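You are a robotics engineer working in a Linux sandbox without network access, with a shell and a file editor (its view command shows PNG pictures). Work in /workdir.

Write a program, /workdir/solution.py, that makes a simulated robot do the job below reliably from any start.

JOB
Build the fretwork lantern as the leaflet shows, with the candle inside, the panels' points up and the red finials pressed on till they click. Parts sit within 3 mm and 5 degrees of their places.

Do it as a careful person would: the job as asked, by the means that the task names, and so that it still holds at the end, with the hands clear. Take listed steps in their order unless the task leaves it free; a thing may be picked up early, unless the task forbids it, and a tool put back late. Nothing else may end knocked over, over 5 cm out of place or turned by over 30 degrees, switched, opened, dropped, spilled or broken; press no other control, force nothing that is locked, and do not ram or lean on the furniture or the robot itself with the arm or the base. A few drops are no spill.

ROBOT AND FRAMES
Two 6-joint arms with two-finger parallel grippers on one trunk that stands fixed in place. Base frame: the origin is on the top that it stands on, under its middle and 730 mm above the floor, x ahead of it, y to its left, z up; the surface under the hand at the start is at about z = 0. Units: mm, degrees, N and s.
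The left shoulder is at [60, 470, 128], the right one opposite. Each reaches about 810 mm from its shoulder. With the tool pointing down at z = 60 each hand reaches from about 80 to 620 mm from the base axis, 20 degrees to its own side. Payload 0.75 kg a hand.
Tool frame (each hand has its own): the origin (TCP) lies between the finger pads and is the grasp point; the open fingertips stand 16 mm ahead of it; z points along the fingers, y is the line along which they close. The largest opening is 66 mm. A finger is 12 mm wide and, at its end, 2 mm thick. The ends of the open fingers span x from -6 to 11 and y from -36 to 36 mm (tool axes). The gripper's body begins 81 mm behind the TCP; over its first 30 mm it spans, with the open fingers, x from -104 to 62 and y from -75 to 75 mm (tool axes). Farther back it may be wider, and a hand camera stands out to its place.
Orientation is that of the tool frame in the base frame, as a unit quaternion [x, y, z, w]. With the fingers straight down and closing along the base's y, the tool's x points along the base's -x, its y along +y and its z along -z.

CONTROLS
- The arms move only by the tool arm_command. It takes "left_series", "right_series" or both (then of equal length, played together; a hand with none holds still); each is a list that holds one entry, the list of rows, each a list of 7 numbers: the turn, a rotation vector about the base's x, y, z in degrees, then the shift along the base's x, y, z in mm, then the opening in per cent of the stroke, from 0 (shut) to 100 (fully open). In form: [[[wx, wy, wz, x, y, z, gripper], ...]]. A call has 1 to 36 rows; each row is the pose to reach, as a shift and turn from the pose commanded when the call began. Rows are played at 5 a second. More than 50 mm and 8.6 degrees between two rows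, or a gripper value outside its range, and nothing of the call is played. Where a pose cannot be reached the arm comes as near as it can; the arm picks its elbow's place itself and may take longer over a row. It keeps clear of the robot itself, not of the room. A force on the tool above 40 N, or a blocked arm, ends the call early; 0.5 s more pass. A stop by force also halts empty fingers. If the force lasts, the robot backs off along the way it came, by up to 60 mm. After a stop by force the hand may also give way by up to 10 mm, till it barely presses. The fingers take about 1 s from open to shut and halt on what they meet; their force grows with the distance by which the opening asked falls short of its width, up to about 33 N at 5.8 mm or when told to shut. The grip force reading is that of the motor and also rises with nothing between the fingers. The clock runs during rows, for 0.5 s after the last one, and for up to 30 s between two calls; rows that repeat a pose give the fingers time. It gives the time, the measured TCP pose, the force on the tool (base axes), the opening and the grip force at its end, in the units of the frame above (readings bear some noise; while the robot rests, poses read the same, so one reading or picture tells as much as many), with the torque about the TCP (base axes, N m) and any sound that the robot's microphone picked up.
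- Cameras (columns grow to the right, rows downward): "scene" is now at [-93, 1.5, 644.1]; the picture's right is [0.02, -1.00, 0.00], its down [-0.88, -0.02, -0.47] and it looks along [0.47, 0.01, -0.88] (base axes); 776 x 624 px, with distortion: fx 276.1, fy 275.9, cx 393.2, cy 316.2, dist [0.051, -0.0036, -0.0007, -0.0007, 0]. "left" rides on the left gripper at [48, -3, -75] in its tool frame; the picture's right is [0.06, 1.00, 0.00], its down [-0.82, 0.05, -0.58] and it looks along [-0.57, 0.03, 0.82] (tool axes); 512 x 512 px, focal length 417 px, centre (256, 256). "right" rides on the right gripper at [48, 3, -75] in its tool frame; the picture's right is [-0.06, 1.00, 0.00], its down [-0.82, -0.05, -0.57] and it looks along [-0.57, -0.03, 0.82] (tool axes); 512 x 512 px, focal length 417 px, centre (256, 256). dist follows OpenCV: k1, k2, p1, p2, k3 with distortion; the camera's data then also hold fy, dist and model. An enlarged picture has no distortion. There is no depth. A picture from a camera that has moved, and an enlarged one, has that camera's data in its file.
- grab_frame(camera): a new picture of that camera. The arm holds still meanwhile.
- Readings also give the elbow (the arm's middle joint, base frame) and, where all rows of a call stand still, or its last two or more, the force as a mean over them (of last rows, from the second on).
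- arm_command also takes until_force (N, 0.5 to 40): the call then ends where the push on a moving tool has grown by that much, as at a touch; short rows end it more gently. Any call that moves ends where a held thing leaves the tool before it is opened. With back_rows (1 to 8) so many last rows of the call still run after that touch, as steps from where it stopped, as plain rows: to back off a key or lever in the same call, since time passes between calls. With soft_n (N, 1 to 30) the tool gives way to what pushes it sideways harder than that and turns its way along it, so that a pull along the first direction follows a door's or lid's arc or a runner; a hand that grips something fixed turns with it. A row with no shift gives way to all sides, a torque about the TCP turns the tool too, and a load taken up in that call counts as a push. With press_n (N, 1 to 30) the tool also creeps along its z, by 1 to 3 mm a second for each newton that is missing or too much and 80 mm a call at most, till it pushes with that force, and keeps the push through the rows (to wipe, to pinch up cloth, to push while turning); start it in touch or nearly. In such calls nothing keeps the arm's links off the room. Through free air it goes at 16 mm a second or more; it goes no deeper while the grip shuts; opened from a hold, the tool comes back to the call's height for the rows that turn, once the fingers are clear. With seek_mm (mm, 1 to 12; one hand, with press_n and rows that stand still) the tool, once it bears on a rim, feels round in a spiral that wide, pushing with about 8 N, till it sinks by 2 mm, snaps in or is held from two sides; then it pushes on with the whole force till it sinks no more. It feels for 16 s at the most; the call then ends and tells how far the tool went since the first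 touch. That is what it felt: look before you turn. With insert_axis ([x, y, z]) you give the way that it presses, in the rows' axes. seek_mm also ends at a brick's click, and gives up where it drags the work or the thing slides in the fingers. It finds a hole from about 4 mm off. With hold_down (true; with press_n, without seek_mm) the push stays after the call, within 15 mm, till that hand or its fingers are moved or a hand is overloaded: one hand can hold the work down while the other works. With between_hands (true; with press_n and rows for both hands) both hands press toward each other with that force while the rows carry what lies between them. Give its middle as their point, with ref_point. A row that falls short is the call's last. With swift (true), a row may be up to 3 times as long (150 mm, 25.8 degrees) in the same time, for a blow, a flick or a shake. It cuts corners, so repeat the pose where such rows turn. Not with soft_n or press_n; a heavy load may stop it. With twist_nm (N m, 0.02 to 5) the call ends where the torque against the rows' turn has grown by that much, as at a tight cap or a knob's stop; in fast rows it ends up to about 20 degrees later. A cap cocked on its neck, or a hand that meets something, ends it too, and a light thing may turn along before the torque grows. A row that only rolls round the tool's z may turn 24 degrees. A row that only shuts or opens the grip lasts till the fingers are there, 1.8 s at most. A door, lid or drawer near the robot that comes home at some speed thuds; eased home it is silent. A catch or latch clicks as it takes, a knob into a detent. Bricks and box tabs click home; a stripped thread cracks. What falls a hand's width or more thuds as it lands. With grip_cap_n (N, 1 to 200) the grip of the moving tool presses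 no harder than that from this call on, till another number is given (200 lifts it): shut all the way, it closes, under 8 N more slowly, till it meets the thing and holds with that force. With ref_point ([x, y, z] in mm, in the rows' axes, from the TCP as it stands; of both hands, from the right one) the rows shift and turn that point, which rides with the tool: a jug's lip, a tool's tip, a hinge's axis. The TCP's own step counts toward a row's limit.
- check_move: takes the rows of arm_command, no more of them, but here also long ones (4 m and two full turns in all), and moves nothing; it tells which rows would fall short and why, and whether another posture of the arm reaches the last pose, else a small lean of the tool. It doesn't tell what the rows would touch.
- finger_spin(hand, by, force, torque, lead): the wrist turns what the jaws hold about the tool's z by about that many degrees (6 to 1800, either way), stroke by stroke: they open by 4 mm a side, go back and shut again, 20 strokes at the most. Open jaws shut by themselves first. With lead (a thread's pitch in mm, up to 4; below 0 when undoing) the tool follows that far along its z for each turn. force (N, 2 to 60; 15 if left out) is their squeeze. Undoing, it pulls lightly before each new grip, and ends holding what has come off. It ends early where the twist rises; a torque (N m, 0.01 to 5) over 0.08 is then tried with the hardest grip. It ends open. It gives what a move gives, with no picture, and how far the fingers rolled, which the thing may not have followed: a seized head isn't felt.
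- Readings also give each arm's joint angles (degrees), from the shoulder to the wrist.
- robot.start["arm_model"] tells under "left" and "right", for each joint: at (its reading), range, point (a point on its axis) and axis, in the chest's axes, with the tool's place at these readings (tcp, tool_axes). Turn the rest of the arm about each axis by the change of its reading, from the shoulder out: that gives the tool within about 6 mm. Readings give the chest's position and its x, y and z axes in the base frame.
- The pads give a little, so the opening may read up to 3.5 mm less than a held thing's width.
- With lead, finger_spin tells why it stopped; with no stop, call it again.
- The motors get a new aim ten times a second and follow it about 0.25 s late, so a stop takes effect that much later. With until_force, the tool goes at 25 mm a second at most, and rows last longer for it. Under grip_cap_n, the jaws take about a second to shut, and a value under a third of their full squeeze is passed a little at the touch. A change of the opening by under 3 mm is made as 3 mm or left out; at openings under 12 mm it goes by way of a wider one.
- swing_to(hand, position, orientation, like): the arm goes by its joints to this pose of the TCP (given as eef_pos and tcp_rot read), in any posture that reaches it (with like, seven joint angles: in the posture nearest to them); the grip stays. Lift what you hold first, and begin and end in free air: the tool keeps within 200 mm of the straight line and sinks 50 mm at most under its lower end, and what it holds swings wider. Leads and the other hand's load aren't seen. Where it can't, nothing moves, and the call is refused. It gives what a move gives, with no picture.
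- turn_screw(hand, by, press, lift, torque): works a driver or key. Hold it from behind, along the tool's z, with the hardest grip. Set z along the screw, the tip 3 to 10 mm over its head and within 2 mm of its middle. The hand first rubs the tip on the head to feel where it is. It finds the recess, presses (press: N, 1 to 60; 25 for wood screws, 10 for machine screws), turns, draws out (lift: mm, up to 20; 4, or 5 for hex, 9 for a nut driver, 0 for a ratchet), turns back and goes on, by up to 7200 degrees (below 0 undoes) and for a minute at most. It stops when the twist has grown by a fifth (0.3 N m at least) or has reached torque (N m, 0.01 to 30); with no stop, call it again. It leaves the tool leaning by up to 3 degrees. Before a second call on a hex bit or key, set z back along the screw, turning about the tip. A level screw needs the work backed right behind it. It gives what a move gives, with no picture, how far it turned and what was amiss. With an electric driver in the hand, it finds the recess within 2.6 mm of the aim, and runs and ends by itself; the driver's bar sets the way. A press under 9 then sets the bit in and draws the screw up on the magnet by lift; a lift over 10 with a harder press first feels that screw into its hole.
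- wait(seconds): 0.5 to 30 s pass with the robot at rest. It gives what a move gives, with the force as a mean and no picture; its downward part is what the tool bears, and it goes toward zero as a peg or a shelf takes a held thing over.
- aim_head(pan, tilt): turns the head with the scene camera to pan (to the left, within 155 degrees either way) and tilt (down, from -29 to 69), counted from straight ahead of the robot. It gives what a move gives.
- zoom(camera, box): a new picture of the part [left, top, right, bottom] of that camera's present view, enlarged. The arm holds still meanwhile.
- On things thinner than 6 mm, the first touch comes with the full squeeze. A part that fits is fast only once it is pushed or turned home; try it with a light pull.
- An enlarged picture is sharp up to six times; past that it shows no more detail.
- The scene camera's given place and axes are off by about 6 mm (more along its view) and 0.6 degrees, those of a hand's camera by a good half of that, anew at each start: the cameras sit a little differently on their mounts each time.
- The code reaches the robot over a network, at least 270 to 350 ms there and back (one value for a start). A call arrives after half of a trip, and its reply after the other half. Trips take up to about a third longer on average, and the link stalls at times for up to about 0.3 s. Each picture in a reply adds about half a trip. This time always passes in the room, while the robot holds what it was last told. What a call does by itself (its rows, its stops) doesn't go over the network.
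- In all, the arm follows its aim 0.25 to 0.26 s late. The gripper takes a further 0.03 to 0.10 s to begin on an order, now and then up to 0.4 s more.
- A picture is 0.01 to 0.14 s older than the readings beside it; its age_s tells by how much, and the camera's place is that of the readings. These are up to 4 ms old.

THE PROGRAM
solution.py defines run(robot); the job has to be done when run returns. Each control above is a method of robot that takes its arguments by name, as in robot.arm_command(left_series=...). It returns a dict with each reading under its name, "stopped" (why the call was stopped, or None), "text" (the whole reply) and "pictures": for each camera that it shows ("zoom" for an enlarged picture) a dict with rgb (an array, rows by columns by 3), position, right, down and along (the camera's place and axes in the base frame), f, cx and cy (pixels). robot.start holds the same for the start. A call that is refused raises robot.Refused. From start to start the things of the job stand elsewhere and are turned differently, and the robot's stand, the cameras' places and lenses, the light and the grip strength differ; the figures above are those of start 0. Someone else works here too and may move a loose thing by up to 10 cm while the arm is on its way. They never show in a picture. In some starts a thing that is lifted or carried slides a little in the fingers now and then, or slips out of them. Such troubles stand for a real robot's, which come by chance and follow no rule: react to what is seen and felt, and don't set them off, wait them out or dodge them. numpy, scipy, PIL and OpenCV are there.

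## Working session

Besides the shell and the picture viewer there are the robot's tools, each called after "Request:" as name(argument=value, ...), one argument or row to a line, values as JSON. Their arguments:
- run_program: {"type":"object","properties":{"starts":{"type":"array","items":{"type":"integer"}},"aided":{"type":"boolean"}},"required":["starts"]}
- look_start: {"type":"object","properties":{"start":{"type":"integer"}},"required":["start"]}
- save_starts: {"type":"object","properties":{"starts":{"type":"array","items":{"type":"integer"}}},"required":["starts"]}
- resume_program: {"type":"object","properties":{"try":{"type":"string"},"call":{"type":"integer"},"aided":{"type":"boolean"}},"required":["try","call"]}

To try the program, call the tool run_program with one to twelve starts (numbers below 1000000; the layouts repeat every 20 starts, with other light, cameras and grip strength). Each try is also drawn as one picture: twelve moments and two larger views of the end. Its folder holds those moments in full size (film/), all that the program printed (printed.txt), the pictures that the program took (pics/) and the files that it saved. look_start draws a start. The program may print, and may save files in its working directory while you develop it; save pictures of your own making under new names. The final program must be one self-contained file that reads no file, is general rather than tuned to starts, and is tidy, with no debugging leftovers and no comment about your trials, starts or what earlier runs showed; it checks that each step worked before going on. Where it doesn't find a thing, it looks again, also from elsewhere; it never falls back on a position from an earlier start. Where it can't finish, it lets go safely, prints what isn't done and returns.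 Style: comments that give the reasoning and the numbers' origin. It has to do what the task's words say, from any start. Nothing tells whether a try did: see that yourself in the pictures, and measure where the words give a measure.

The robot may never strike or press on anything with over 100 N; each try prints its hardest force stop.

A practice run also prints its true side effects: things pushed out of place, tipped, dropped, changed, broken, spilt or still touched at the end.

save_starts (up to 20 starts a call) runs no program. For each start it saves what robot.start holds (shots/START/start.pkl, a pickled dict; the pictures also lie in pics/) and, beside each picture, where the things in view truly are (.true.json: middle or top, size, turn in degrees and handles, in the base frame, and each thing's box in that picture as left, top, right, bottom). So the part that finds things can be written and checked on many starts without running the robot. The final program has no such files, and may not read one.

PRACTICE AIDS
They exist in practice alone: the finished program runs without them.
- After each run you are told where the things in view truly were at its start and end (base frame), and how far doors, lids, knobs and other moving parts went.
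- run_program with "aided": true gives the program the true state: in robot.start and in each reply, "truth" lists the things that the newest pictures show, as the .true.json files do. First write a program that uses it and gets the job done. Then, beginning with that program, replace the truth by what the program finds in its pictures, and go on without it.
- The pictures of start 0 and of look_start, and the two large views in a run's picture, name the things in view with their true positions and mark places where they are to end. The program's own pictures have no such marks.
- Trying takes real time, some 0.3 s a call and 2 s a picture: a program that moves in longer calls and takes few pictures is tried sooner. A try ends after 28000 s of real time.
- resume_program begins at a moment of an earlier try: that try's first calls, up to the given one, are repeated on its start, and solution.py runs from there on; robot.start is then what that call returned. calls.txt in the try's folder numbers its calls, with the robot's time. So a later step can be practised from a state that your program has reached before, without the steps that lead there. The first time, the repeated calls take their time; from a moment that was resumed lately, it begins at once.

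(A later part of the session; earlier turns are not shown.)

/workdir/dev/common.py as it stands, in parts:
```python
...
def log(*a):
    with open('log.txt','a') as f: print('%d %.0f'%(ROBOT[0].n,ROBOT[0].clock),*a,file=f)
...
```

Request:
run_program(
  starts=[2,5,6,7,8,9,10,11,12,13],
)

```text
start 2: the program ran to its end; ended at 324 s after 139 calls; force stops 0; side effects: none; picture: runs/028_start2/film.png
truly, at the start (base frame, mm): lantern foot middle [163.0, 17.0, 11.0], turned 131.0 degrees; grooved post middle [173.0, 336.0, 75.0], turned 0.0 degrees; fretwork panel middle [303.0, 322.0, 56.0], turned 0.0 degrees; grooved post middle [173.0, 282.0, 75.0], turned 90.0 degrees; fretwork panel middle [303.0, 268.0, 56.0], turned 0.0 degrees; grooved post middle [173.0, 228.0, 75.0], turned -90.0 degrees; fretwork panel middle [303.0, 218.0, 56.0], turned 0.0 degrees; grooved post middle [173.0, 174.0, 75.0], turned 0.0 degrees; fretwork panel middle [303.0, 168.0, 56.0], turned 0.0 degrees; brass candle cup middle [142.0, -193.0, 7.0], turned 7.0 degrees; votive candle middle [295.0, -44.0, 20.0], turned 117.0 degrees; lantern roof middle [348.0, -155.0, 17.0], turned -90.0 degrees; brass cowl middle [345.0, -299.0, 20.0], turned 136.0 degrees; wooden finial middle [20.0, -196.0, 12.0], turned -27.0 degrees; wooden finial middle [249.0, -227.0, 12.0], turned 117.0 degrees; wooden finial middle [288.0, 101.0, 12.0], turned 123.0 degrees
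truly, at the end (base frame, mm): lantern foot middle [232.0, 43.0, 11.0], turned 60.0 degrees; grooved post middle [173.0, 336.0, 75.0], turned 0.0 degrees; fretwork panel middle [303.0, 322.0, 56.0], turned 0.0 degrees; grooved post middle [173.0, 282.0, 75.0], turned 90.0 degrees; fretwork panel middle [303.0, 268.0, 56.0], turned 0.0 degrees; grooved post middle [173.0, 228.0, 75.0], turned -90.0 degrees; fretwork panel middle [303.0, 218.0, 56.0], turned 0.0 degrees; grooved post middle [173.0, 174.0, 75.0], turned 0.0 degrees; fretwork panel middle [303.0, 168.0, 56.0], turned 0.0 degrees; brass candle cup middle [142.0, -192.0, 7.0], turned 7.0 degrees; votive candle middle [295.0, -44.0, 20.0], turned 117.0 degrees; lantern roof middle [348.0, -155.0, 17.0], turned -90.0 degrees; brass cowl middle [345.0, -299.0, 20.0], turned 136.0 degrees; wooden finial middle [20.0, -196.0, 12.0], turned -27.0 degrees; wooden finial middle [249.0, -227.0, 12.0], turned 117.0 degrees; wooden finial middle [388.0, 78.0, 12.0], turned 93.0 degrees
Trouble: the cup can't be put in its place as it is held.
Trouble: the cup can't be put in its place as it is held.
Trouble: the cup can't be put in its place as it is held.
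Trouble: the cup can't be put in its place as it is held.
Trouble: the cup can't be put in its place as it is held.
Not yet built in: cup (1), candle (1), post (4), panel (4), roof (1), finial (4), cowl (1)

start 5: the program ran to its end; ended at 1383 s after 622 calls; force stops 0; side effects: none; picture: runs/028_start5/film.png
truly, at the start (base frame, mm): lantern foot middle [108.0, 209.0, 11.0], turned 134.0 degrees; grooved post middle [223.0, 286.0, 75.0], turned 0.0 degrees; fretwork panel middle [353.0, 272.0, 56.0], turned 0.0 degrees; grooved post middle [223.0, 232.0, 75.0], turned 90.0 degrees; fretwork panel middle [353.0, 218.0, 56.0], turned 0.0 degrees; grooved post middle [223.0, 178.0, 75.0], turned -90.0 degrees; fretwork panel middle [353.0, 168.0, 56.0], turned 0.0 degrees; grooved post middle [223.0, 124.0, 75.0], turned 0.0 degrees; fretwork panel middle [353.0, 118.0, 56.0], turned 0.0 degrees; brass candle cup middle [241.0, -238.0, 7.0], turned 68.0 degrees; votive candle middle [386.0, -37.0, 20.0], turned 10.0 degrees; lantern roof middle [398.0, -205.0, 17.0], turned -90.0 degrees; brass cowl middle [91.0, -244.0, 20.0], turned 33.0 degrees; wooden finial middle [300.0, -401.0, 12.0], turned 104.0 degrees; wooden finial middle [326.0, 63.0, 12.0], turned -43.0 degrees; wooden finial middle [257.0, 38.0, 12.0], turned -90.0 degrees
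truly, at the end (base frame, mm): lantern foot middle [295.0, 15.0, 11.0], turned -121.0 degrees; grooved post middle [279.0, 78.0, 77.0], turned 59.0 degrees; fretwork panel middle [271.0, -24.0, 74.0], turned 149.0 degrees; grooved post middle [231.0, -1.0, 77.0], turned 149.0 degrees; fretwork panel middle [334.0, -9.0, 74.0], turned -121.0 degrees; grooved post middle [358.0, 31.0, 77.0], turned -31.0 degrees; fretwork panel middle [318.0, 54.0, 74.0], turned -31.0 degrees; grooved post middle [310.0, -48.0, 77.0], turned -121.0 degrees; fretwork panel middle [255.0, 39.0, 74.0], turned -121.0 degrees; brass candle cup middle [294.0, 16.0, 24.0], turned 125.0 degrees; votive candle middle [295.0, 17.0, 40.0], turned 98.0 degrees; lantern roof middle [295.0, 15.0, 132.0], turned -121.0 degrees; brass cowl middle [294.0, 15.0, 150.0], turned -58.0 degrees; wooden finial middle [279.0, 78.0, 149.0], turned 115.0 degrees; wooden finial middle [231.0, -1.0, 149.0], turned -75.0 degrees; wooden finial middle [310.0, -48.0, 149.0], turned -106.0 degrees
The lantern is built.

start 6: the program ran to its end; ended at 1373 s after 630 calls; force stops 0; side effects: none; picture: runs/028_start6/film.png
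truly, at the start (base frame, mm): lantern foot middle [190.0, 42.0, 11.0], turned -89.0 degrees; grooved post middle [173.0, 336.0, 75.0], turned 0.0 degrees; fretwork panel middle [303.0, 322.0, 56.0], turned 0.0 degrees; grooved post middle [173.0, 282.0, 75.0], turned 90.0 degrees; fretwork panel middle [303.0, 268.0, 56.0], turned 0.0 degrees; grooved post middle [173.0, 228.0, 75.0], turned -90.0 degrees; fretwork panel middle [303.0, 218.0, 56.0], turned 0.0 degrees; grooved post middle [173.0, 174.0, 75.0], turned 0.0 degrees; fretwork panel middle [303.0, 168.0, 56.0], turned 0.0 degrees; brass candle cup middle [66.0, -161.0, 7.0], turned -152.0 degrees; votive candle middle [149.0, -76.0, 20.0], turned 18.0 degrees; lantern roof middle [348.0, -155.0, 17.0], turned -90.0 degrees; brass cowl middle [316.0, 21.0, 20.0], turned 95.0 degrees; wooden finial middle [222.0, -220.0, 12.0], turned 128.0 degrees; wooden finial middle [165.0, -340.0, 12.0], turned -39.0 degrees; wooden finial middle [252.0, -292.0, 12.0], turned 70.0 degrees
truly, at the end (base frame, mm): lantern foot middle [247.0, 38.0, 11.0], turned -106.0 degrees; grooved post middle [190.0, 7.0, 77.0], turned 164.0 degrees; fretwork panel middle [292.0, 26.0, 74.0], turned 74.0 degrees; grooved post middle [216.0, 95.0, 77.0], turned 74.0 degrees; fretwork panel middle [261.0, 82.0, 74.0], turned -17.0 degrees; grooved post middle [279.0, -19.0, 77.0], turned -107.0 degrees; fretwork panel middle [204.0, 52.0, 74.0], turned -106.0 degrees; grooved post middle [305.0, 69.0, 77.0], turned -16.0 degrees; fretwork panel middle [235.0, -7.0, 74.0], turned 163.0 degrees; brass candle cup middle [248.0, 38.0, 24.0], turned -153.0 degrees; votive candle middle [248.0, 38.0, 40.0], turned 16.0 degrees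; lantern roof middle [248.0, 38.0, 132.0], turned -106.0 degrees; brass cowl middle [365.0, -302.0, 20.0], turned 65.0 degrees; wooden finial middle [305.0, 69.0, 149.0], turned 104.0 degrees; wooden finial middle [279.0, -19.0, 149.0], turned -17.0 degrees; wooden finial middle [216.0, 95.0, 149.0], turned 100.0 degrees
Trouble: the finial didn't click.
Trouble: the finial didn't click.
Trouble: the finial can't be put in its place as it is held.
Trouble: the finial can't be put in its place as it is held.
Trouble: the finial can't be put in its place as it is held.
Not yet built in: finial (1), cowl (1)

start 7: the program ran to its end; ended at 1213 s after 546 calls; force stops 0; side effects: none; picture: runs/028_start7/film.png
truly, at the start (base frame, mm): lantern foot middle [175.0, -36.0, 11.0], turned 37.0 degrees; grooved post middle [173.0, 336.0, 75.0], turned 0.0 degrees; fretwork panel middle [303.0, 322.0, 56.0], turned 0.0 degrees; grooved post middle [173.0, 282.0, 75.0], turned 90.0 degrees; fretwork panel middle [303.0, 268.0, 56.0], turned 0.0 degrees; grooved post middle [173.0, 228.0, 75.0], turned -90.0 degrees; fretwork panel middle [303.0, 218.0, 56.0], turned 0.0 degrees; grooved post middle [173.0, 174.0, 75.0], turned 0.0 degrees; fretwork panel middle [303.0, 168.0, 56.0], turned 0.0 degrees; brass candle cup middle [203.0, -280.0, 7.0], turned 0.0 degrees; votive candle middle [109.0, -173.0, 20.0], turned 37.0 degrees; lantern roof middle [359.0, -154.0, 17.0], turned -94.0 degrees; brass cowl middle [272.0, -381.0, 20.0], turned 103.0 degrees; wooden finial middle [-10.0, -204.0, 12.0], turned -68.0 degrees; wooden finial middle [18.0, 91.0, 12.0], turned 13.0 degrees; wooden finial middle [47.0, -130.0, 12.0], turned 5.0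 degrees
truly, at the end (base frame, mm): lantern foot middle [251.0, 47.0, 11.0], turned 76.0 degrees; grooved post middle [195.0, 12.0, 77.0], turned 166.0 degrees; fretwork panel middle [296.0, 36.0, 74.0], turned 76.0 degrees; grooved post middle [217.0, 102.0, 77.0], turned 76.0 degrees; fretwork panel middle [262.0, 92.0, 74.0], turned -13.0 degrees; grooved post middle [285.0, -9.0, 77.0], turned -104.0 degrees; fretwork panel middle [206.0, 58.0, 74.0], turned -104.0 degrees; grooved post middle [307.0, 81.0, 77.0], turned -14.0 degrees; fretwork panel middle [240.0, 2.0, 74.0], turned 167.0 degrees; brass candle cup middle [252.0, 47.0, 24.0], turned 63.0 degrees; votive candle middle [251.0, 47.0, 40.0], turned 23.0 degrees; lantern roof middle [251.0, 46.0, 132.0], turned 166.0 degrees; brass cowl middle [272.0, -381.0, 20.0], turned 103.0 degrees; wooden finial middle [-10.0, -204.0, 12.0], turned -68.0 degrees; wooden finial middle [18.0, 91.0, 12.0], turned 13.0 degrees; wooden finial middle [47.0, -128.0, 12.0], turned -15.0 degrees
Trouble: the finial didn't click.
Trouble: the finial isn't in the fingers as it should be.
Trouble: the finial didn't click.
Trouble: the finial can't be put in its place as it is held.
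Trouble: the finial can't be put in its place as it is held.
Not yet built in: finial (3), cowl (1)

start 8: the program ran to its end; ended at 1291 s after 591 calls; force stops 0; side effects: none; picture: runs/028_start8/film.png
truly, at the start (base frame, mm): lantern foot middle [345.0, 14.0, 11.0], turned 114.0 degrees; grooved post middle [273.0, 336.0, 75.0], turned 0.0 degrees; fretwork panel middle [403.0, 322.0, 56.0], turned 0.0 degrees; grooved post middle [273.0, 282.0, 75.0], turned 90.0 degrees; fretwork panel middle [403.0, 268.0, 56.0], turned 0.0 degrees; grooved post middle [273.0, 228.0, 75.0], turned -90.0 degrees; fretwork panel middle [403.0, 218.0, 56.0], turned 0.0 degrees; grooved post middle [273.0, 174.0, 75.0], turned 0.0 degrees; fretwork panel middle [403.0, 168.0, 56.0], turned 0.0 degrees; brass candle cup middle [71.0, -155.0, 7.0], turned 108.0 degrees; votive candle middle [243.0, -334.0, 20.0], turned 145.0 degrees; lantern roof middle [394.0, -205.0, 14.0], turned -97.0 degrees; brass cowl middle [530.0, -343.0, 20.0], turned 41.0 degrees; wooden finial middle [77.0, 145.0, 12.0], turned -52.0 degrees; wooden finial middle [157.0, -76.0, 12.0], turned 97.0 degrees; wooden finial middle [263.0, -252.0, 12.0], turned 37.0 degrees
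truly, at the end (base frame, mm): lantern foot middle [247.0, 59.0, 11.0], turned 77.0 degrees; grooved post middle [191.0, 25.0, 77.0], turned 167.0 degrees; fretwork panel middle [367.0, 208.0, 24.0], turned 102.0 degrees; grooved post middle [212.0, 114.0, 77.0], turned 77.0 degrees; fretwork panel middle [256.0, 104.0, 74.0], turned -12.0 degrees; grooved post middle [286.0, 0.0, 93.0], turned -104.0 degrees; fretwork panel middle [202.0, 69.0, 74.0], turned 77.0 degrees; grooved post middle [307.0, 90.0, 93.0], turned -13.0 degrees; fretwork panel middle [236.0, 16.0, 74.0], turned 169.0 degrees; brass candle cup middle [247.0, 59.0, 24.0], turned 92.0 degrees; votive candle middle [248.0, 60.0, 40.0], turned 163.0 degrees; lantern roof middle [253.0, 55.0, 151.0], turned 167.0 degrees; brass cowl middle [530.0, -343.0, 20.0], turned 41.0 degrees; wooden finial middle [309.0, 90.0, 165.0], turned -95.0 degrees; wooden finial middle [157.0, -76.0, 12.0], turned 97.0 degrees; wooden finial middle [289.0, -1.0, 165.0], turned 70.0 degrees
Trouble: the foot isn't where it was.
Trouble: the right arm was stopped: stopped in row 12 (right hand): the held thing left the tool; the commanded pose is now the measured one.
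Trouble: the candle sticks on its way in.
Trouble: the roof sticks on its way in.
Trouble: the left arm can't reach that far.
Trouble: the lantern isn't where it was.
Trouble: the lantern's foot is not to be seen.
Trouble: the lantern's foot is not to be seen.
Trouble: the lantern's foot is not to be seen.
Not yet built in: finial (3), cowl (1)

start 9: the program ran to its end; ended at 1264 s after 580 calls; force stops 0; side effects: none; picture: runs/028_start9/film.png
truly, at the start (base frame, mm): lantern foot middle [109.0, 232.0, 11.0], turned -30.0 degrees; grooved post middle [273.0, 336.0, 75.0], turned 0.0 degrees; fretwork panel middle [403.0, 322.0, 56.0], turned 0.0 degrees; grooved post middle [273.0, 282.0, 75.0], turned 90.0 degrees; fretwork panel middle [403.0, 268.0, 56.0], turned 0.0 degrees; grooved post middle [273.0, 228.0, 75.0], turned -90.0 degrees; fretwork panel middle [403.0, 218.0, 56.0], turned 0.0 degrees; grooved post middle [273.0, 174.0, 75.0], turned 0.0 degrees; fretwork panel middle [403.0, 168.0, 56.0], turned 0.0 degrees; brass candle cup middle [414.0, 57.0, 7.0], turned -171.0 degrees; votive candle middle [163.0, -150.0, 20.0], turned -67.0 degrees; lantern roof middle [454.0, -181.0, 17.0], turned -88.0 degrees; brass cowl middle [367.0, -318.0, 20.0], turned 157.0 degrees; wooden finial middle [475.0, 126.0, 12.0], turned 69.0 degrees; wooden finial middle [227.0, -300.0, 12.0], turned 180.0 degrees; wooden finial middle [398.0, -16.0, 12.0], turned 169.0 degrees
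truly, at the end (base frame, mm): lantern foot middle [259.0, 48.0, 11.0], turned -14.0 degrees; grooved post middle [203.0, 15.0, 77.0], turned 166.0 degrees; grooved post middle [226.0, 104.0, 77.0], turned 75.0 degrees; fretwork panel middle [271.0, 92.0, 74.0], turned -14.0 degrees; grooved post middle [292.0, -8.0, 77.0], turned -104.0 degrees; fretwork panel middle [215.0, 59.0, 74.0], turned -105.0 degrees; grooved post middle [315.0, 81.0, 77.0], turned -14.0 degrees; fretwork panel middle [248.0, 4.0, 74.0], turned 166.0 degrees; lantern roof middle [259.0, 48.0, 132.0], turned -105.0 degrees; brass cowl middle [260.0, 47.0, 150.0], turned -157.0 degrees; wooden finial middle [315.0, 81.0, 149.0], turned 102.0 degrees; wooden finial middle [292.0, -8.0, 149.0], turned 137.0 degrees; wooden finial middle [226.0, 104.0, 149.0], turned -177.0 degrees; wooden finial middle [203.0, 15.0, 149.0], turned 16.0 degrees; sliding fretwork lid middle [156.0, 790.0, 22.0], turned -90.0 degrees
The lantern is built.

start 10: the program ran to its end; ended at 1323 s after 573 calls; force stops 0; side effects: none; picture: runs/028_start10/film.png
truly, at the start (base frame, mm): lantern foot middle [246.0, 8.0, 11.0], turned -93.0 degrees; grooved post middle [173.0, 336.0, 75.0], turned 0.0 degrees; fretwork panel middle [303.0, 322.0, 56.0], turned 0.0 degrees; grooved post middle [173.0, 282.0, 75.0], turned 90.0 degrees; fretwork panel middle [303.0, 268.0, 56.0], turned 0.0 degrees; grooved post middle [173.0, 228.0, 75.0], turned -90.0 degrees; fretwork panel middle [303.0, 218.0, 56.0], turned 0.0 degrees; grooved post middle [173.0, 174.0, 75.0], turned 0.0 degrees; fretwork panel middle [303.0, 168.0, 56.0], turned 0.0 degrees; brass candle cup middle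 [42.0, -166.0, 7.0], turned -49.0 degrees; votive candle middle [383.0, 9.0, 20.0], turned 137.0 degrees; lantern roof middle [348.0, -155.0, 17.0], turned -90.0 degrees; brass cowl middle [207.0, -284.0, 20.0], turned -100.0 degrees; wooden finial middle [230.0, -186.0, 12.0], turned 90.0 degrees; wooden finial middle [116.0, 14.0, 12.0], turned -22.0 degrees; wooden finial middle [76.0, -34.0, 12.0], turned 59.0 degrees
truly, at the end (base frame, mm): lantern foot middle [267.0, 38.0, 11.0], turned -104.0 degrees; grooved post middle [211.0, 5.0, 77.0], turned 166.0 degrees; fretwork panel middle [312.0, 27.0, 74.0], turned 76.0 degrees; grooved post middle [234.0, 94.0, 77.0], turned 76.0 degrees; fretwork panel middle [222.0, 50.0, 74.0], turned -105.0 degrees; grooved post middle [301.0, -18.0, 77.0], turned -103.0 degrees; fretwork panel middle [256.0, -7.0, 74.0], turned 165.0 degrees; grooved post middle [323.0, 71.0, 77.0], turned -14.0 degrees; fretwork panel middle [278.0, 82.0, 74.0], turned -14.0 degrees; brass candle cup middle [268.0, 38.0, 24.0], turned -94.0 degrees; votive candle middle [269.0, 38.0, 40.0], turned 137.0 degrees; lantern roof middle [268.0, 38.0, 132.0], turned 76.0 degrees; brass cowl middle [268.0, 38.0, 150.0], turned -85.0 degrees; wooden finial middle [301.0, -18.0, 149.0], turned 78.0 degrees; wooden finial middle [211.0, 5.0, 149.0], turned -4.0 degrees; wooden finial middle [234.0, 94.0, 149.0], turned 37.0 degrees
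Trouble: the right arm was stopped: stopped in row 11 (right hand): the held thing left the tool; the commanded pose is now the measured one.
Trouble: the panel sticks on its way in.
Trouble: the finial isn't where it was.
The lantern is built.

start 11: the program ran to its end; ended at 438 s after 169 calls; force stops 0; side effects: none; picture: runs/028_start11/film.png
truly, at the start (base frame, mm): lantern foot middle [419.0, -57.0, 11.0], turned -92.0 degrees; grooved post middle [273.0, 236.0, 75.0], turned 0.0 degrees; fretwork panel middle [403.0, 222.0, 56.0], turned 0.0 degrees; grooved post middle [273.0, 182.0, 75.0], turned 90.0 degrees; fretwork panel middle [403.0, 168.0, 56.0], turned 0.0 degrees; grooved post middle [273.0, 128.0, 75.0], turned -90.0 degrees; fretwork panel middle [403.0, 118.0, 56.0], turned 0.0 degrees; grooved post middle [273.0, 74.0, 75.0], turned 0.0 degrees; fretwork panel middle [403.0, 68.0, 56.0], turned 0.0 degrees; brass candle cup middle [247.0, -23.0, 7.0], turned 142.0 degrees; votive candle middle [228.0, -223.0, 20.0], turned -68.0 degrees; lantern roof middle [448.0, -255.0, 17.0], turned -90.0 degrees; brass cowl middle [40.0, -187.0, 20.0], turned 37.0 degrees; wooden finial middle [396.0, -350.0, 12.0], turned 55.0 degrees; wooden finial middle [248.0, -130.0, 12.0], turned -13.0 degrees; wooden finial middle [325.0, -399.0, 12.0], turned -145.0 degrees
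truly, at the end (base frame, mm): lantern foot middle [175.0, 196.0, 11.0], turned -90.0 degrees; grooved post middle [273.0, 236.0, 75.0], turned 0.0 degrees; fretwork panel middle [403.0, 222.0, 56.0], turned 0.0 degrees; grooved post middle [273.0, 182.0, 75.0], turned 90.0 degrees; fretwork panel middle [403.0, 168.0, 56.0], turned 0.0 degrees; grooved post middle [273.0, 128.0, 75.0], turned -90.0 degrees; fretwork panel middle [403.0, 118.0, 56.0], turned 0.0 degrees; grooved post middle [273.0, 74.0, 75.0], turned 0.0 degrees; fretwork panel middle [403.0, 68.0, 56.0], turned 0.0 degrees; brass candle cup middle [247.0, -22.0, 7.0], turned 142.0 degrees; votive candle middle [228.0, -223.0, 20.0], turned -68.0 degrees; lantern roof middle [448.0, -255.0, 17.0], turned -90.0 degrees; brass cowl middle [40.0, -187.0, 20.0], turned 37.0 degrees; wooden finial middle [396.0, -350.0, 12.0], turned 55.0 degrees; wooden finial middle [248.0, -130.0, 12.0], turned -13.0 degrees; wooden finial middle [325.0, -399.0, 12.0], turned -145.0 degrees
Trouble: the foot isn't where it was.
Trouble: the cup can't be put in its place as it is held.
Trouble: the cup can't be put in its place as it is held.
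Trouble: the cup can't be put in its place as it is held.
Trouble: the cup can't be put in its place as it is held.
Trouble: the cup can't be put in its place as it is held.
Not yet built in: cup (1), candle (1), post (4), panel (4), roof (1), finial (4), cowl (1)

start 12: the program ran to its end; ended at 1329 s after 628 calls; force stops 0; side effects: none; picture: runs/028_start12/film.png
truly, at the start (base frame, mm): lantern foot middle [272.0, 61.0, 11.0], turned 77.0 degrees; grooved post middle [173.0, 336.0, 75.0], turned 0.0 degrees; fretwork panel middle [303.0, 322.0, 56.0], turned 0.0 degrees; grooved post middle [173.0, 282.0, 75.0], turned 90.0 degrees; fretwork panel middle [303.0, 268.0, 56.0], turned 0.0 degrees; grooved post middle [173.0, 228.0, 75.0], turned -90.0 degrees; fretwork panel middle [303.0, 218.0, 56.0], turned 0.0 degrees; grooved post middle [173.0, 174.0, 75.0], turned 0.0 degrees; fretwork panel middle [303.0, 168.0, 56.0], turned 0.0 degrees; brass candle cup middle [146.0, -103.0, 7.0], turned 26.0 degrees; votive candle middle [96.0, -239.0, 20.0], turned 138.0 degrees; lantern roof middle [342.0, -158.0, 17.0], turned -93.0 degrees; brass cowl middle [337.0, -390.0, 20.0], turned -13.0 degrees; wooden finial middle [198.0, -326.0, 12.0], turned -88.0 degrees; wooden finial middle [430.0, -255.0, 12.0], turned 165.0 degrees; wooden finial middle [173.0, -202.0, 12.0], turned 109.0 degrees
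truly, at the end (base frame, mm): lantern foot middle [274.0, 60.0, 11.0], turned 78.0 degrees; grooved post middle [309.0, 6.0, 77.0], turned -102.0 degrees; fretwork panel middle [229.0, 70.0, 74.0], turned -102.0 degrees; grooved post middle [239.0, 115.0, 77.0], turned 78.0 degrees; fretwork panel middle [264.0, 15.0, 74.0], turned 168.0 degrees; grooved post middle [219.0, 25.0, 77.0], turned 168.0 degrees; fretwork panel middle [318.0, 51.0, 74.0], turned 78.0 degrees; grooved post middle [329.0, 96.0, 77.0], turned -13.0 degrees; fretwork panel middle [284.0, 106.0, 74.0], turned -12.0 degrees; brass candle cup middle [274.0, 61.0, 24.0], turned -47.0 degrees; votive candle middle [274.0, 61.0, 40.0], turned 51.0 degrees; lantern roof middle [274.0, 60.0, 132.0], turned 167.0 degrees; brass cowl middle [273.0, 60.0, 150.0], turned 34.0 degrees; wooden finial middle [239.0, 115.0, 149.0], turned 154.0 degrees; wooden finial middle [219.0, 25.0, 149.0], turned -176.0 degrees; wooden finial middle [329.0, 96.0, 149.0], turned 65.0 degrees
Trouble: the roof sticks on its way in.
The lantern is built.

start 13: the program ran to its end; ended at 1280 s after 613 calls; force stops 3, the hardest at 41 N; side effects: none; picture: runs/028_start13/film.png
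truly, at the start (base frame, mm): lantern foot middle [336.0, 64.0, 11.0], turned -158.0 degrees; grooved post middle [273.0, 336.0, 75.0], turned 0.0 degrees; fretwork panel middle [403.0, 322.0, 56.0], turned 0.0 degrees; grooved post middle [273.0, 282.0, 75.0], turned 90.0 degrees; fretwork panel middle [403.0, 268.0, 56.0], turned 0.0 degrees; grooved post middle [273.0, 228.0, 75.0], turned -90.0 degrees; fretwork panel middle [403.0, 218.0, 56.0], turned 0.0 degrees; grooved post middle [273.0, 174.0, 75.0], turned 0.0 degrees; fretwork panel middle [403.0, 168.0, 56.0], turned 0.0 degrees; brass candle cup middle [489.0, -244.0, 7.0], turned 71.0 degrees; votive candle middle [348.0, -134.0, 20.0], turned 60.0 degrees; lantern roof middle [466.0, -129.0, 16.0], turned -91.0 degrees; brass cowl middle [174.0, -158.0, 20.0], turned -175.0 degrees; wooden finial middle [342.0, -219.0, 12.0], turned -159.0 degrees; wooden finial middle [239.0, -74.0, 12.0], turned -40.0 degrees; wooden finial middle [126.0, -243.0, 12.0], turned -131.0 degrees
truly, at the end (base frame, mm): lantern foot middle [315.0, 58.0, 11.0], turned 163.0 degrees; grooved post middle [346.0, 1.0, 77.0], turned -107.0 degrees; fretwork panel middle [272.0, 72.0, 74.0], turned -107.0 degrees; grooved post middle [258.0, 28.0, 77.0], turned 163.0 degrees; fretwork panel middle [302.0, 15.0, 74.0], turned 162.0 degrees; grooved post middle [373.0, 89.0, 77.0], turned -17.0 degrees; fretwork panel middle [360.0, 46.0, 74.0], turned 73.0 degrees; grooved post middle [285.0, 116.0, 77.0], turned 73.0 degrees; fretwork panel middle [330.0, 102.0, 74.0], turned -17.0 degrees; lantern roof middle [315.0, 58.0, 132.0], turned -107.0 degrees; brass cowl middle [174.0, -158.0, 20.0], turned -175.0 degrees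; wooden finial middle [344.0, -217.0, 12.0], turned -166.0 degrees; wooden finial middle [285.0, 116.0, 149.0], turned -47.0 degrees; wooden finial middle [126.0, -243.0, 12.0], turned -131.0 degrees; wooden finial middle [152.0, -29.0, 12.0], turned 147.0 degrees; sliding fretwork lid middle [156.0, 790.0, 22.0], turned -90.0 degrees
Trouble: the left arm was stopped: stopped in row 12 (left hand): the force on the tool passed its limit at 40 N (the readings are from after the stop); the commanded pose is now the measured one.
Trouble: the left arm was stopped: stopped in row 11 (left hand): the force on the tool passed its limit at 40 N (the readings are from after the stop); the commanded pose is now the measured one.
Trouble: the left arm was stopped: stopped in row 11 (left hand): the force on the tool passed its limit at 41 N (the readings are from after the stop); the commanded pose is now the measured one.
Trouble: the finial didn't click.
Trouble: the finial didn't click.
Trouble: the finial can't be put in its place as it is held.
Trouble: the finial can't be put in its place as it is held.
Trouble: the finial can't be put in its place as it is held.
Not yet built in: finial (3), cowl (1)
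```

```bash
cd /workdir && cat > dev/lg <<'EOF'
#!/bin/bash
# lg RUN START from to [all]: log lines between call numbers
f=/workdir/runs/$1_start$2/log.txt
awk -v a=${3:-0} -v b=${4:-99999} '$1>=a && $1<=b' $f | { if [ -z "$5" ]; then grep -v "settle\|guides\|found\|checkpoint"; else cat; fi; } | sed -E 's/ +/ /g; s/\[ /[/g' | cut -c1-200
EOF
chmod +x dev/lg; for s in 2 11; do echo == $s; dev/lg 028 $s 50; done; grep -h END runs/028*/log.txt
```

```text
== 2
51 156 seen 1.0 [-1.46 0.65 1.9 -0.13 0.19 0. ]
58 169 hold [-0.4 1.19 -1.8 -0.55 -0.28 0.04] 21.7
65 183 set down 0.99 [-0.48 -0.18 2.21 -0.05 -0.13 0.05]
65 183 foot direct left 0.3 lean 0 [164.1, 17.8, 0.2, 0.1, -0.1, -49.0] [235.0, 45.0, 0.0, -0.0, -0.0, -120.0]
67 189 seen 0.99 [-0.8 1.09 -0.16 -0.03 -0.59 -0. ]
74 202 hold [1.64 1.13 1.01 -0.04 -0.09 1.21] 39.9
80 216 set down 1.0 [-1.3 -0.73 1.04 0.04 -0.24 -0.11]
95 259 calibrated [233.1, 44.0, 0.3, 0.0, -0.0, -120.1] [0.18 -0.53 -0.05 -0.03 -0.02 -0.02] [10, 9] [0.11 -0.23 -0.5 -0.64 0.94 2.92 0.5 4.82 3.95 -0. 0.13 -0.1 0.57 -0.62 -0.71] [0.15 0.02 -0.45 -0.
95 259 cup direct right 3.6 lean 10 [143.8, -193.4, -1.0, -0.0, -0.2, 30.0] [233.1, 44.0, 17.5, -0.0, -0.0, 14.9]
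97 266 seen 1.0 [-0.47 0.68 0.45 0.07 0.02 0. ]
104 279 hold [-0.53 0.52 -1.4 -0.08 -0.61 0.23] 44.5
104 279 TROUBLE the cup can't be put in its place as it is held
112 284 TROUBLE the cup can't be put in its place as it is held
119 284 TROUBLE the cup can't be put in its place as it is held
126 284 TROUBLE the cup can't be put in its place as it is held
133 284 TROUBLE the cup can't be put in its place as it is held
139 324 END cpu 69.582665738
== 11
52 138 lantern moved [1.96 -7.88 0.51 -0.03 -0.17 -0.07]
82 236 calibrated [423.0, -62.5, -0.1, -0.0, -0.0, -1.8] [-4.1 -3.08 6.84 -0.16 0.07 0.01] [8, 13] [-0.66 -0.06 0.21 2. -0.8 2.49 1.42 1.07 2.43 0.06 0.05 -0.05 2.93 -2.22 0.28] [-1.22 -0.26 0.05 3.23
89 236 site [175.0, 195.0, 0.0, 0.0, 0.0, 0.0] 11.5 foot [423.0, -62.5, -0.1, -0.0, -0.0, -1.8]
89 236 foot direct left 1.2 lean 20 [423.0, -62.5, -0.1, -0.1, 0.0, 88.2] [175.0, 195.0, 0.0, 0.0, 0.0, 90.0]
91 263 seen 1.0 [0.5 0.24 0.46 0.05 0.13 0.02]
97 274 hold [-1.25 -0.87 -0.64 -0.22 -0.71 0.14] 40.0
103 292 set down 1.0 [4.01 -4.47 0.9 -0.03 0.16 -0.11]
122 344 calibrated [178.9, 191.0, -0.6, -0.1, 0.0, 90.0] [0.49 0.85 1.62 0.09 0.02 -0.07] [13, 16] [-0.56 -0.24 0.37 2.02 -0.8 2.71 1.54 1.05 2.48 0.11 0.03 -0.05 3.86 -1.97 -0.23] [-1.09 -0.36 0.04 3
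122 344 cup direct left 3.3 lean 0 [251.8, -27.4, -0.8, -0.1, 0.1, -45.0] [178.9, 191.0, 16.6, -0.0, -0.1, -90.0]
124 353 seen 0.96 [-0.23 -0.37 1.22 -0.52 -0.1 0. ]
131 367 hold [0.39 -1.06 -2.27 -0.02 0.06 -0.06] 44.5
131 367 TROUBLE the cup can't be put in its place as it is held
139 376 gone panel [377.5, 109.3, 2.9, 3.6, -1.2, 92.2] 0.6838235294117647 136
139 376 TROUBLE the cup can't be put in its place as it is held
146 376 TROUBLE the cup can't be put in its place as it is held
153 376 TROUBLE the cup can't be put in its place as it is held
160 376 TROUBLE the cup can't be put in its place as it is held
169 437 END cpu 106.366473838
573 1322 END cpu 160.465516414
169 437 END cpu 106.366473838
628 1328 END cpu 122.090343788
613 1280 END cpu 123.223115761
139 324 END cpu 69.582665738
622 1383 END cpu 128.78881113
630 1373 END cpu 121.121767063
546 1212 END cpu 111.288792957
591 1291 END cpu 135.891359589
580 1264 END cpu 124.252838311
```

```bash
cd /workdir && echo == 6; dev/lg 028 6 480; echo == 7; dev/lg 028 7 430
```

```text
== 6
481 1077 hold [0.78 -0.07 -0.02 -0.21 0.12 0.36] 21.1
484 1084 try 0 miss [0.15 2.66 -0.9 ] -0.9 turn [-0.66 0.28 0.12] F [2.4, 4.5, 0.0] reg [-0.16 -1.54 -0.41]
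490 1095 try 1 miss [-0.5 -0.71 -1.14] -1.1 turn [0.3 -0.51 -0.13] F [1.6, 3.3, 0.6] reg [0.21 -1.47 -0.43]
497 1108 try 2 miss [-0.7 0.22 -1.42] -1.4 turn [0.62 -0.63 0.35] F [2.0, 4.2, 4.7] reg [0.09 -0.14 -0.23]
503 1118 try 3 miss [1.06 1.65 -3.62] -3.6 turn [0.2 -0.32 -0.07] F [2.2, 4.0, 2.1] reg [0.38 -1.24 -0.29]
504 1123 lower 0 3.0 [0.53 -0.71 0.41 0.1 -0.17 -0.11] [-2.2, -3.9, -2.2]
505 1125 press 16 [2.49 4.13 -0.75 1.78 -0.93 -0. ] [0.2, 0.7, 8.8]
506 1128 press 22 [2.99 4.85 -1.13 2.5 -1.14 -0.01] [1.4, 2.8, 10.5]
507 1131 ! arm_command None ['heard: snap']
507 1131 press 28 [1.77 3.67 -6.58 2.27 -1.32 0.1 ] [-1.8, -1.6, 8.6]
512 1137 left at 0.93 114 [-0.44 0.57 -0.73 0.3 0.13 0. ]
512 1137 finial direct right 3.1 lean 20 [259.2, -290.4, -2.8, -0.7, -0.1, 75.0] [218.3, 94.8, 137.0, 0.0, 0.0, 104.7]
514 1145 seen 0.87 [-1.01 2.2 1.27 -0.54 0.09 -0. ]
519 1155 hold [-0.33 -0.25 -0.63 -0.07 -0.59 -0.03] 21.1
522 1162 try 0 miss [-1.68 1.73 4.93] 4.9 turn [-0.76 0.14 0.2 ] F [1.1, 4.1, 1.2] reg [0.26 -1.24 -0.37]
528 1173 try 1 miss [-1.62 -1.6 -0.45] -0.4 turn [-0.01 -0.14 0.04] F [-1.4, -3.2, -2.5] reg [0.36 -1.06 -0.45]
535 1186 try 2 miss [0.02 1.31 -2.89] -2.9 turn [0.16 -0.17 0.03] F [1.1, 2.4, 0.9] reg [0.22 -0.96 -0.38]
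536 1191 lower 0 3.0 [0.3 0.49 0.67 0.59 -0.01 -0.16] [-1.4, -0.9, 2.8]
537 1194 press 16 [0.36 4.39 0.24 2.33 -0.36 -0.1 ] [0.9, 1.0, 10.6]
538 1196 ! arm_command None ['heard: snap']
538 1196 press 22 [-0.71 3.42 -1.33 2.5 -0.35 -0.13] [-1.0, -1.8, 8.5]
543 1202 left at 0.89 167 [-1.31 0.06 0.05 0.16 1.59 -0.25]
543 1202 finial direct right 2.5 lean 10 [130.4, -225.5, -3.6, -0.5, -0.5, 15.0] [194.0, 6.4, 137.0, 0.0, 0.0, -0.4]
545 1211 seen 1.0 [-0.75 1.52 0.68 0.29 -1.12 0. ]
552 1224 SLID [1.01 0.12 -2.03 -1.77 1.46 -0.3 ]
552 1224 hold [2.06 0.12 -1.33 -1.52 1.74 -0.43] 21.4
555 1230 try 0 miss [-0.26 0.18 5.7 ] 5.7 turn [-0.71 0.15 0.01] F [-0.7, -1.0, -1.7] reg [0.28 -0.47 -0.06]
561 1241 try 1 miss [0.75 -0.25 -2.77] -2.8 turn [-0.08 -0.46 -0.17] F [1.3, 1.3, 0.3] reg [-0.09 -0.39 -0.03]
562 1246 lower 0 3.0 [-0.26 0.82 0.97 0.56 -0.15 -0.07] [1.8, 4.3, 6.3]
563 1248 press 16 [-0.28 1.2 -4.64 1.38 -0.3 0.09] [-0.2, -2.5, 7.9]
564 1251 press 22 [-0.27 2.08 -4.86 2.07 -0.55 -0.03] [-0.4, -2.9, 12.9]
565 1254 press 28 [-0.22 2.47 -4.89 2.61 -0.64 0.03] [-0.3, -0.9, 16.8]
566 1257 press 34 [-0.13 3.88 -4.49 3.39 -0.81 -0.11] [0.2, -1.5, 19.8]
567 1261 press 40 [-0.32 4.17 -4.53 3.74 -0.83 -0. ] [-1.0, -6.3, 23.5]
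568 1264 press 46 [-0.28 4.87 -4.54 4.52 -1.11 0.06] [-2.1, -7.4, 28.5]
569 1266 TROUBLE the finial didn't click
580 1283 try 0 miss [0.76 -0.59 1.09] 1.1 turn [-1.49 1.25 0.54] F [-0.2, 1.3, -0.1] reg [-0.66 -0.4 -0.26]
586 1294 SLID [2.75 -0.52 -3.37 1.93 1.96 0.24]
586 1294 try 1 miss [-1.63 0.45 1.35] 1.4 turn [-1.71 2.03 -0.14] F [1.0, 1.8, 0.1] reg [-0.5 -0.32 -0.15]
591 1303 try 2 miss [-0.2 0.42 -2.86] -2.9 turn [0.2 -0.78 -0.03] F [-0.2, -0.8, -0.7] reg [-0.08 -0.61 -0.03]
592 1307 lower 0 3.0 [-1.23 0.29 0.73 0.42 0.05 -0.16] [-0.8, -0.5, 2.2]
593 1310 press 16 [-0.54 3. 0.79 1.95 -0.48 -0.17] [0.0, 0.3, 13.1]
594 1313 press 22 [-0.38 3.59 0.9 2.7 -0.64 -0.24] [-0.2, -2.1, 14.1]
595 1316 press 28 [0.08 4.67 0.99 3.38 -0.78 -0.3 ] [-0.2, -1.4, 19.1]
596 1319 press 34 [-0.14 5.12 1.05 3.98 -0.99 -0.06] [-0.7, -2.8, 25.6]
597 1323 press 40 [0.2 5.94 1.04 4.5 -1.08 -0.1 ] [-2.6, -6.1, 29.7]
598 1327 press 46 [0.19 6.51 1.21 5.11 -1.3 -0.08] [-3.2, -8.4, 32.3]
599 1329 TROUBLE the finial didn't click
607 1335 TROUBLE the finial can't be put in its place as it is held
614 1335 TROUBLE the finial can't be put in its place as it is held
621 1335 TROUBLE the finial can't be put in its place as it is held
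630 1373 END cpu 121.121767063
== 7
434 982 hold [1.98 -0.11 -1.41 0.34 -0.07 -0.09] 20.7
437 988 try 0 miss [-3.27 -0.19 7.2 ] 7.2 turn [-0.72 0.4 0.13] F [-1.2, -2.3, -0.3] reg [1.36 -0.21 -0.45]
443 999 try 1 miss [1.23 0.42 -6.24] -6.2 turn [0.18 -0.3 -0.24] F [2.2, 2.9, 0.5] reg [1.72 -0.22 -0.5 ]
444 1003 lower 0 3.0 [-0.25 1.26 2.33 0.61 -0.01 0.01] [-1.8, -1.1, 3.3]
445 1006 ! arm_command None ['heard: snap']
445 1006 press 16 [-0.65 2.91 0.91 2.03 -0.53 0.12] [0.5, -0.6, 12.5]
450 1011 left at 0.89 175 [-0.02 -0.41 0.69 0.32 -0.32 -0. ]
450 1011 finial direct right 5.2 lean 38 [47.4, -130.8, -3.1, -0.3, -0.2, -15.0] [305.9, 77.5, 137.0, 0.0, 0.0, -59.5]
452 1020 seen 0.93 [-0.83 1.24 1.62 0.36 -0.91 0. ]
458 1032 hold [-0.32 0.09 -1.45 -0.29 0.52 -0.11] 21.7
461 1039 try 0 miss [-0.65 -0.79 11.35] 11.3 turn [-0.35 0.17 -0.33] F [0.4, 0.4, 0.9] reg [0. 0. 0.]
466 1048 try 1 miss [0.1 0.14 -4.22] -4.2 turn [-0.01 0.03 0.02] F [2.3, 3.3, 1.0] reg [1.44 0.19 -0.36]
467 1052 lower 0 3.0 [0.72 2.23 1.81 0.6 -0.19 0.16] [0.6, 0.3, 4.6]
468 1054 press 16 [0.87 5.86 0.79 2.36 -0.16 -0.18] [1.0, 2.2, 10.6]
469 1057 press 22 [-0.67 3.56 -4.07 2.21 -0.4 -0.02] [-0.6, -2.8, 9.9]
470 1060 press 28 [0.1 6.7 -3.66 2.93 -0.45 0.02] [0.0, -0.5, 12.9]
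471 1064 press 34 [0.31 7.63 -3.77 3.41 -0.36 -0.09] [-1.5, -3.3, 15.5]
472 1067 press 40 [0.32 8.32 -3.78 4.08 -0.56 -0.1 ] [-1.3, -3.5, 19.3]
473 1071 press 46 [0.79 10.5 -3.45 4.94 -0.77 -0.23] [-1.4, -4.7, 21.4]
474 1072 TROUBLE the finial didn't click
485 1090 TROUBLE the finial isn't in the fingers as it should be
496 1110 SLID [1.21 -0.17 -5.22 -0.36 -4.81 -0.27]
496 1110 try 0 miss [-0.3 -1.53 3.62] 3.6 turn [-5.1 -2.07 0.28] F [-2.5, -2.8, -0.5] reg [0. 0. 0.]
502 1121 SLID [0.82 -0.56 -1.6 4.94 -2. 4.51]
502 1121 try 1 miss [-0.4 -1.58 -0.05] -0.0 turn [-4.6 4.69 -0.12] F [2.9, 3.3, 3.6] reg [1.47 0.72 0.76]
509 1134 SLID [-0.6 0.41 1.02 -4.14 1.45 -3.8 ]
509 1134 try 2 miss [-0.29 -0.74 -0.62] -0.6 turn [4.42 -3.99 0.11] F [-1.6, -1.1, 1.2] reg [0. 0. 0.]
516 1148 try 3 miss [0.49 0.7 -3.48] -3.5 turn [0.28 -0.48 0.25] F [1.0, 0.7, 0.3] reg [-0. -0. 0.]
517 1152 lower 0 3.0 [0.01 2.43 1.46 0.56 -0.38 0.18] [-0.7, -1.2, 1.3]
518 1155 press 16 [0.79 6. 0.78 2.22 -0.21 -0.4 ] [1.8, 0.8, 9.7]
519 1158 press 22 [0.77 6.09 0.71 2.64 -0.29 -0.6 ] [0.4, -1.0, 11.3]
520 1161 press 28 [1.09 7.39 0.83 3.42 -0.28 -0.51] [-1.7, -2.4, 13.6]
521 1165 press 34 [1.09 8.01 0.86 3.88 -0.59 -0.39] [-0.3, -2.0, 14.4]
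522 1169 press 40 [1.45 9.55 0.86 4.78 -0.82 -0.79] [1.0, -0.2, 17.5]
523 1173 press 46 [1.61 10.16 0.93 5.3 -0.8 -0.89] [-0.7, -2.3, 20.8]
524 1174 TROUBLE the finial didn't click
532 1180 lantern moved [-0.03 0.74 0.58 -0.05 0.02 1.37]
532 1180 TROUBLE the finial can't be put in its place as it is held
539 1180 TROUBLE the finial can't be put in its place as it is held
546 1212 END cpu 111.288792957
```

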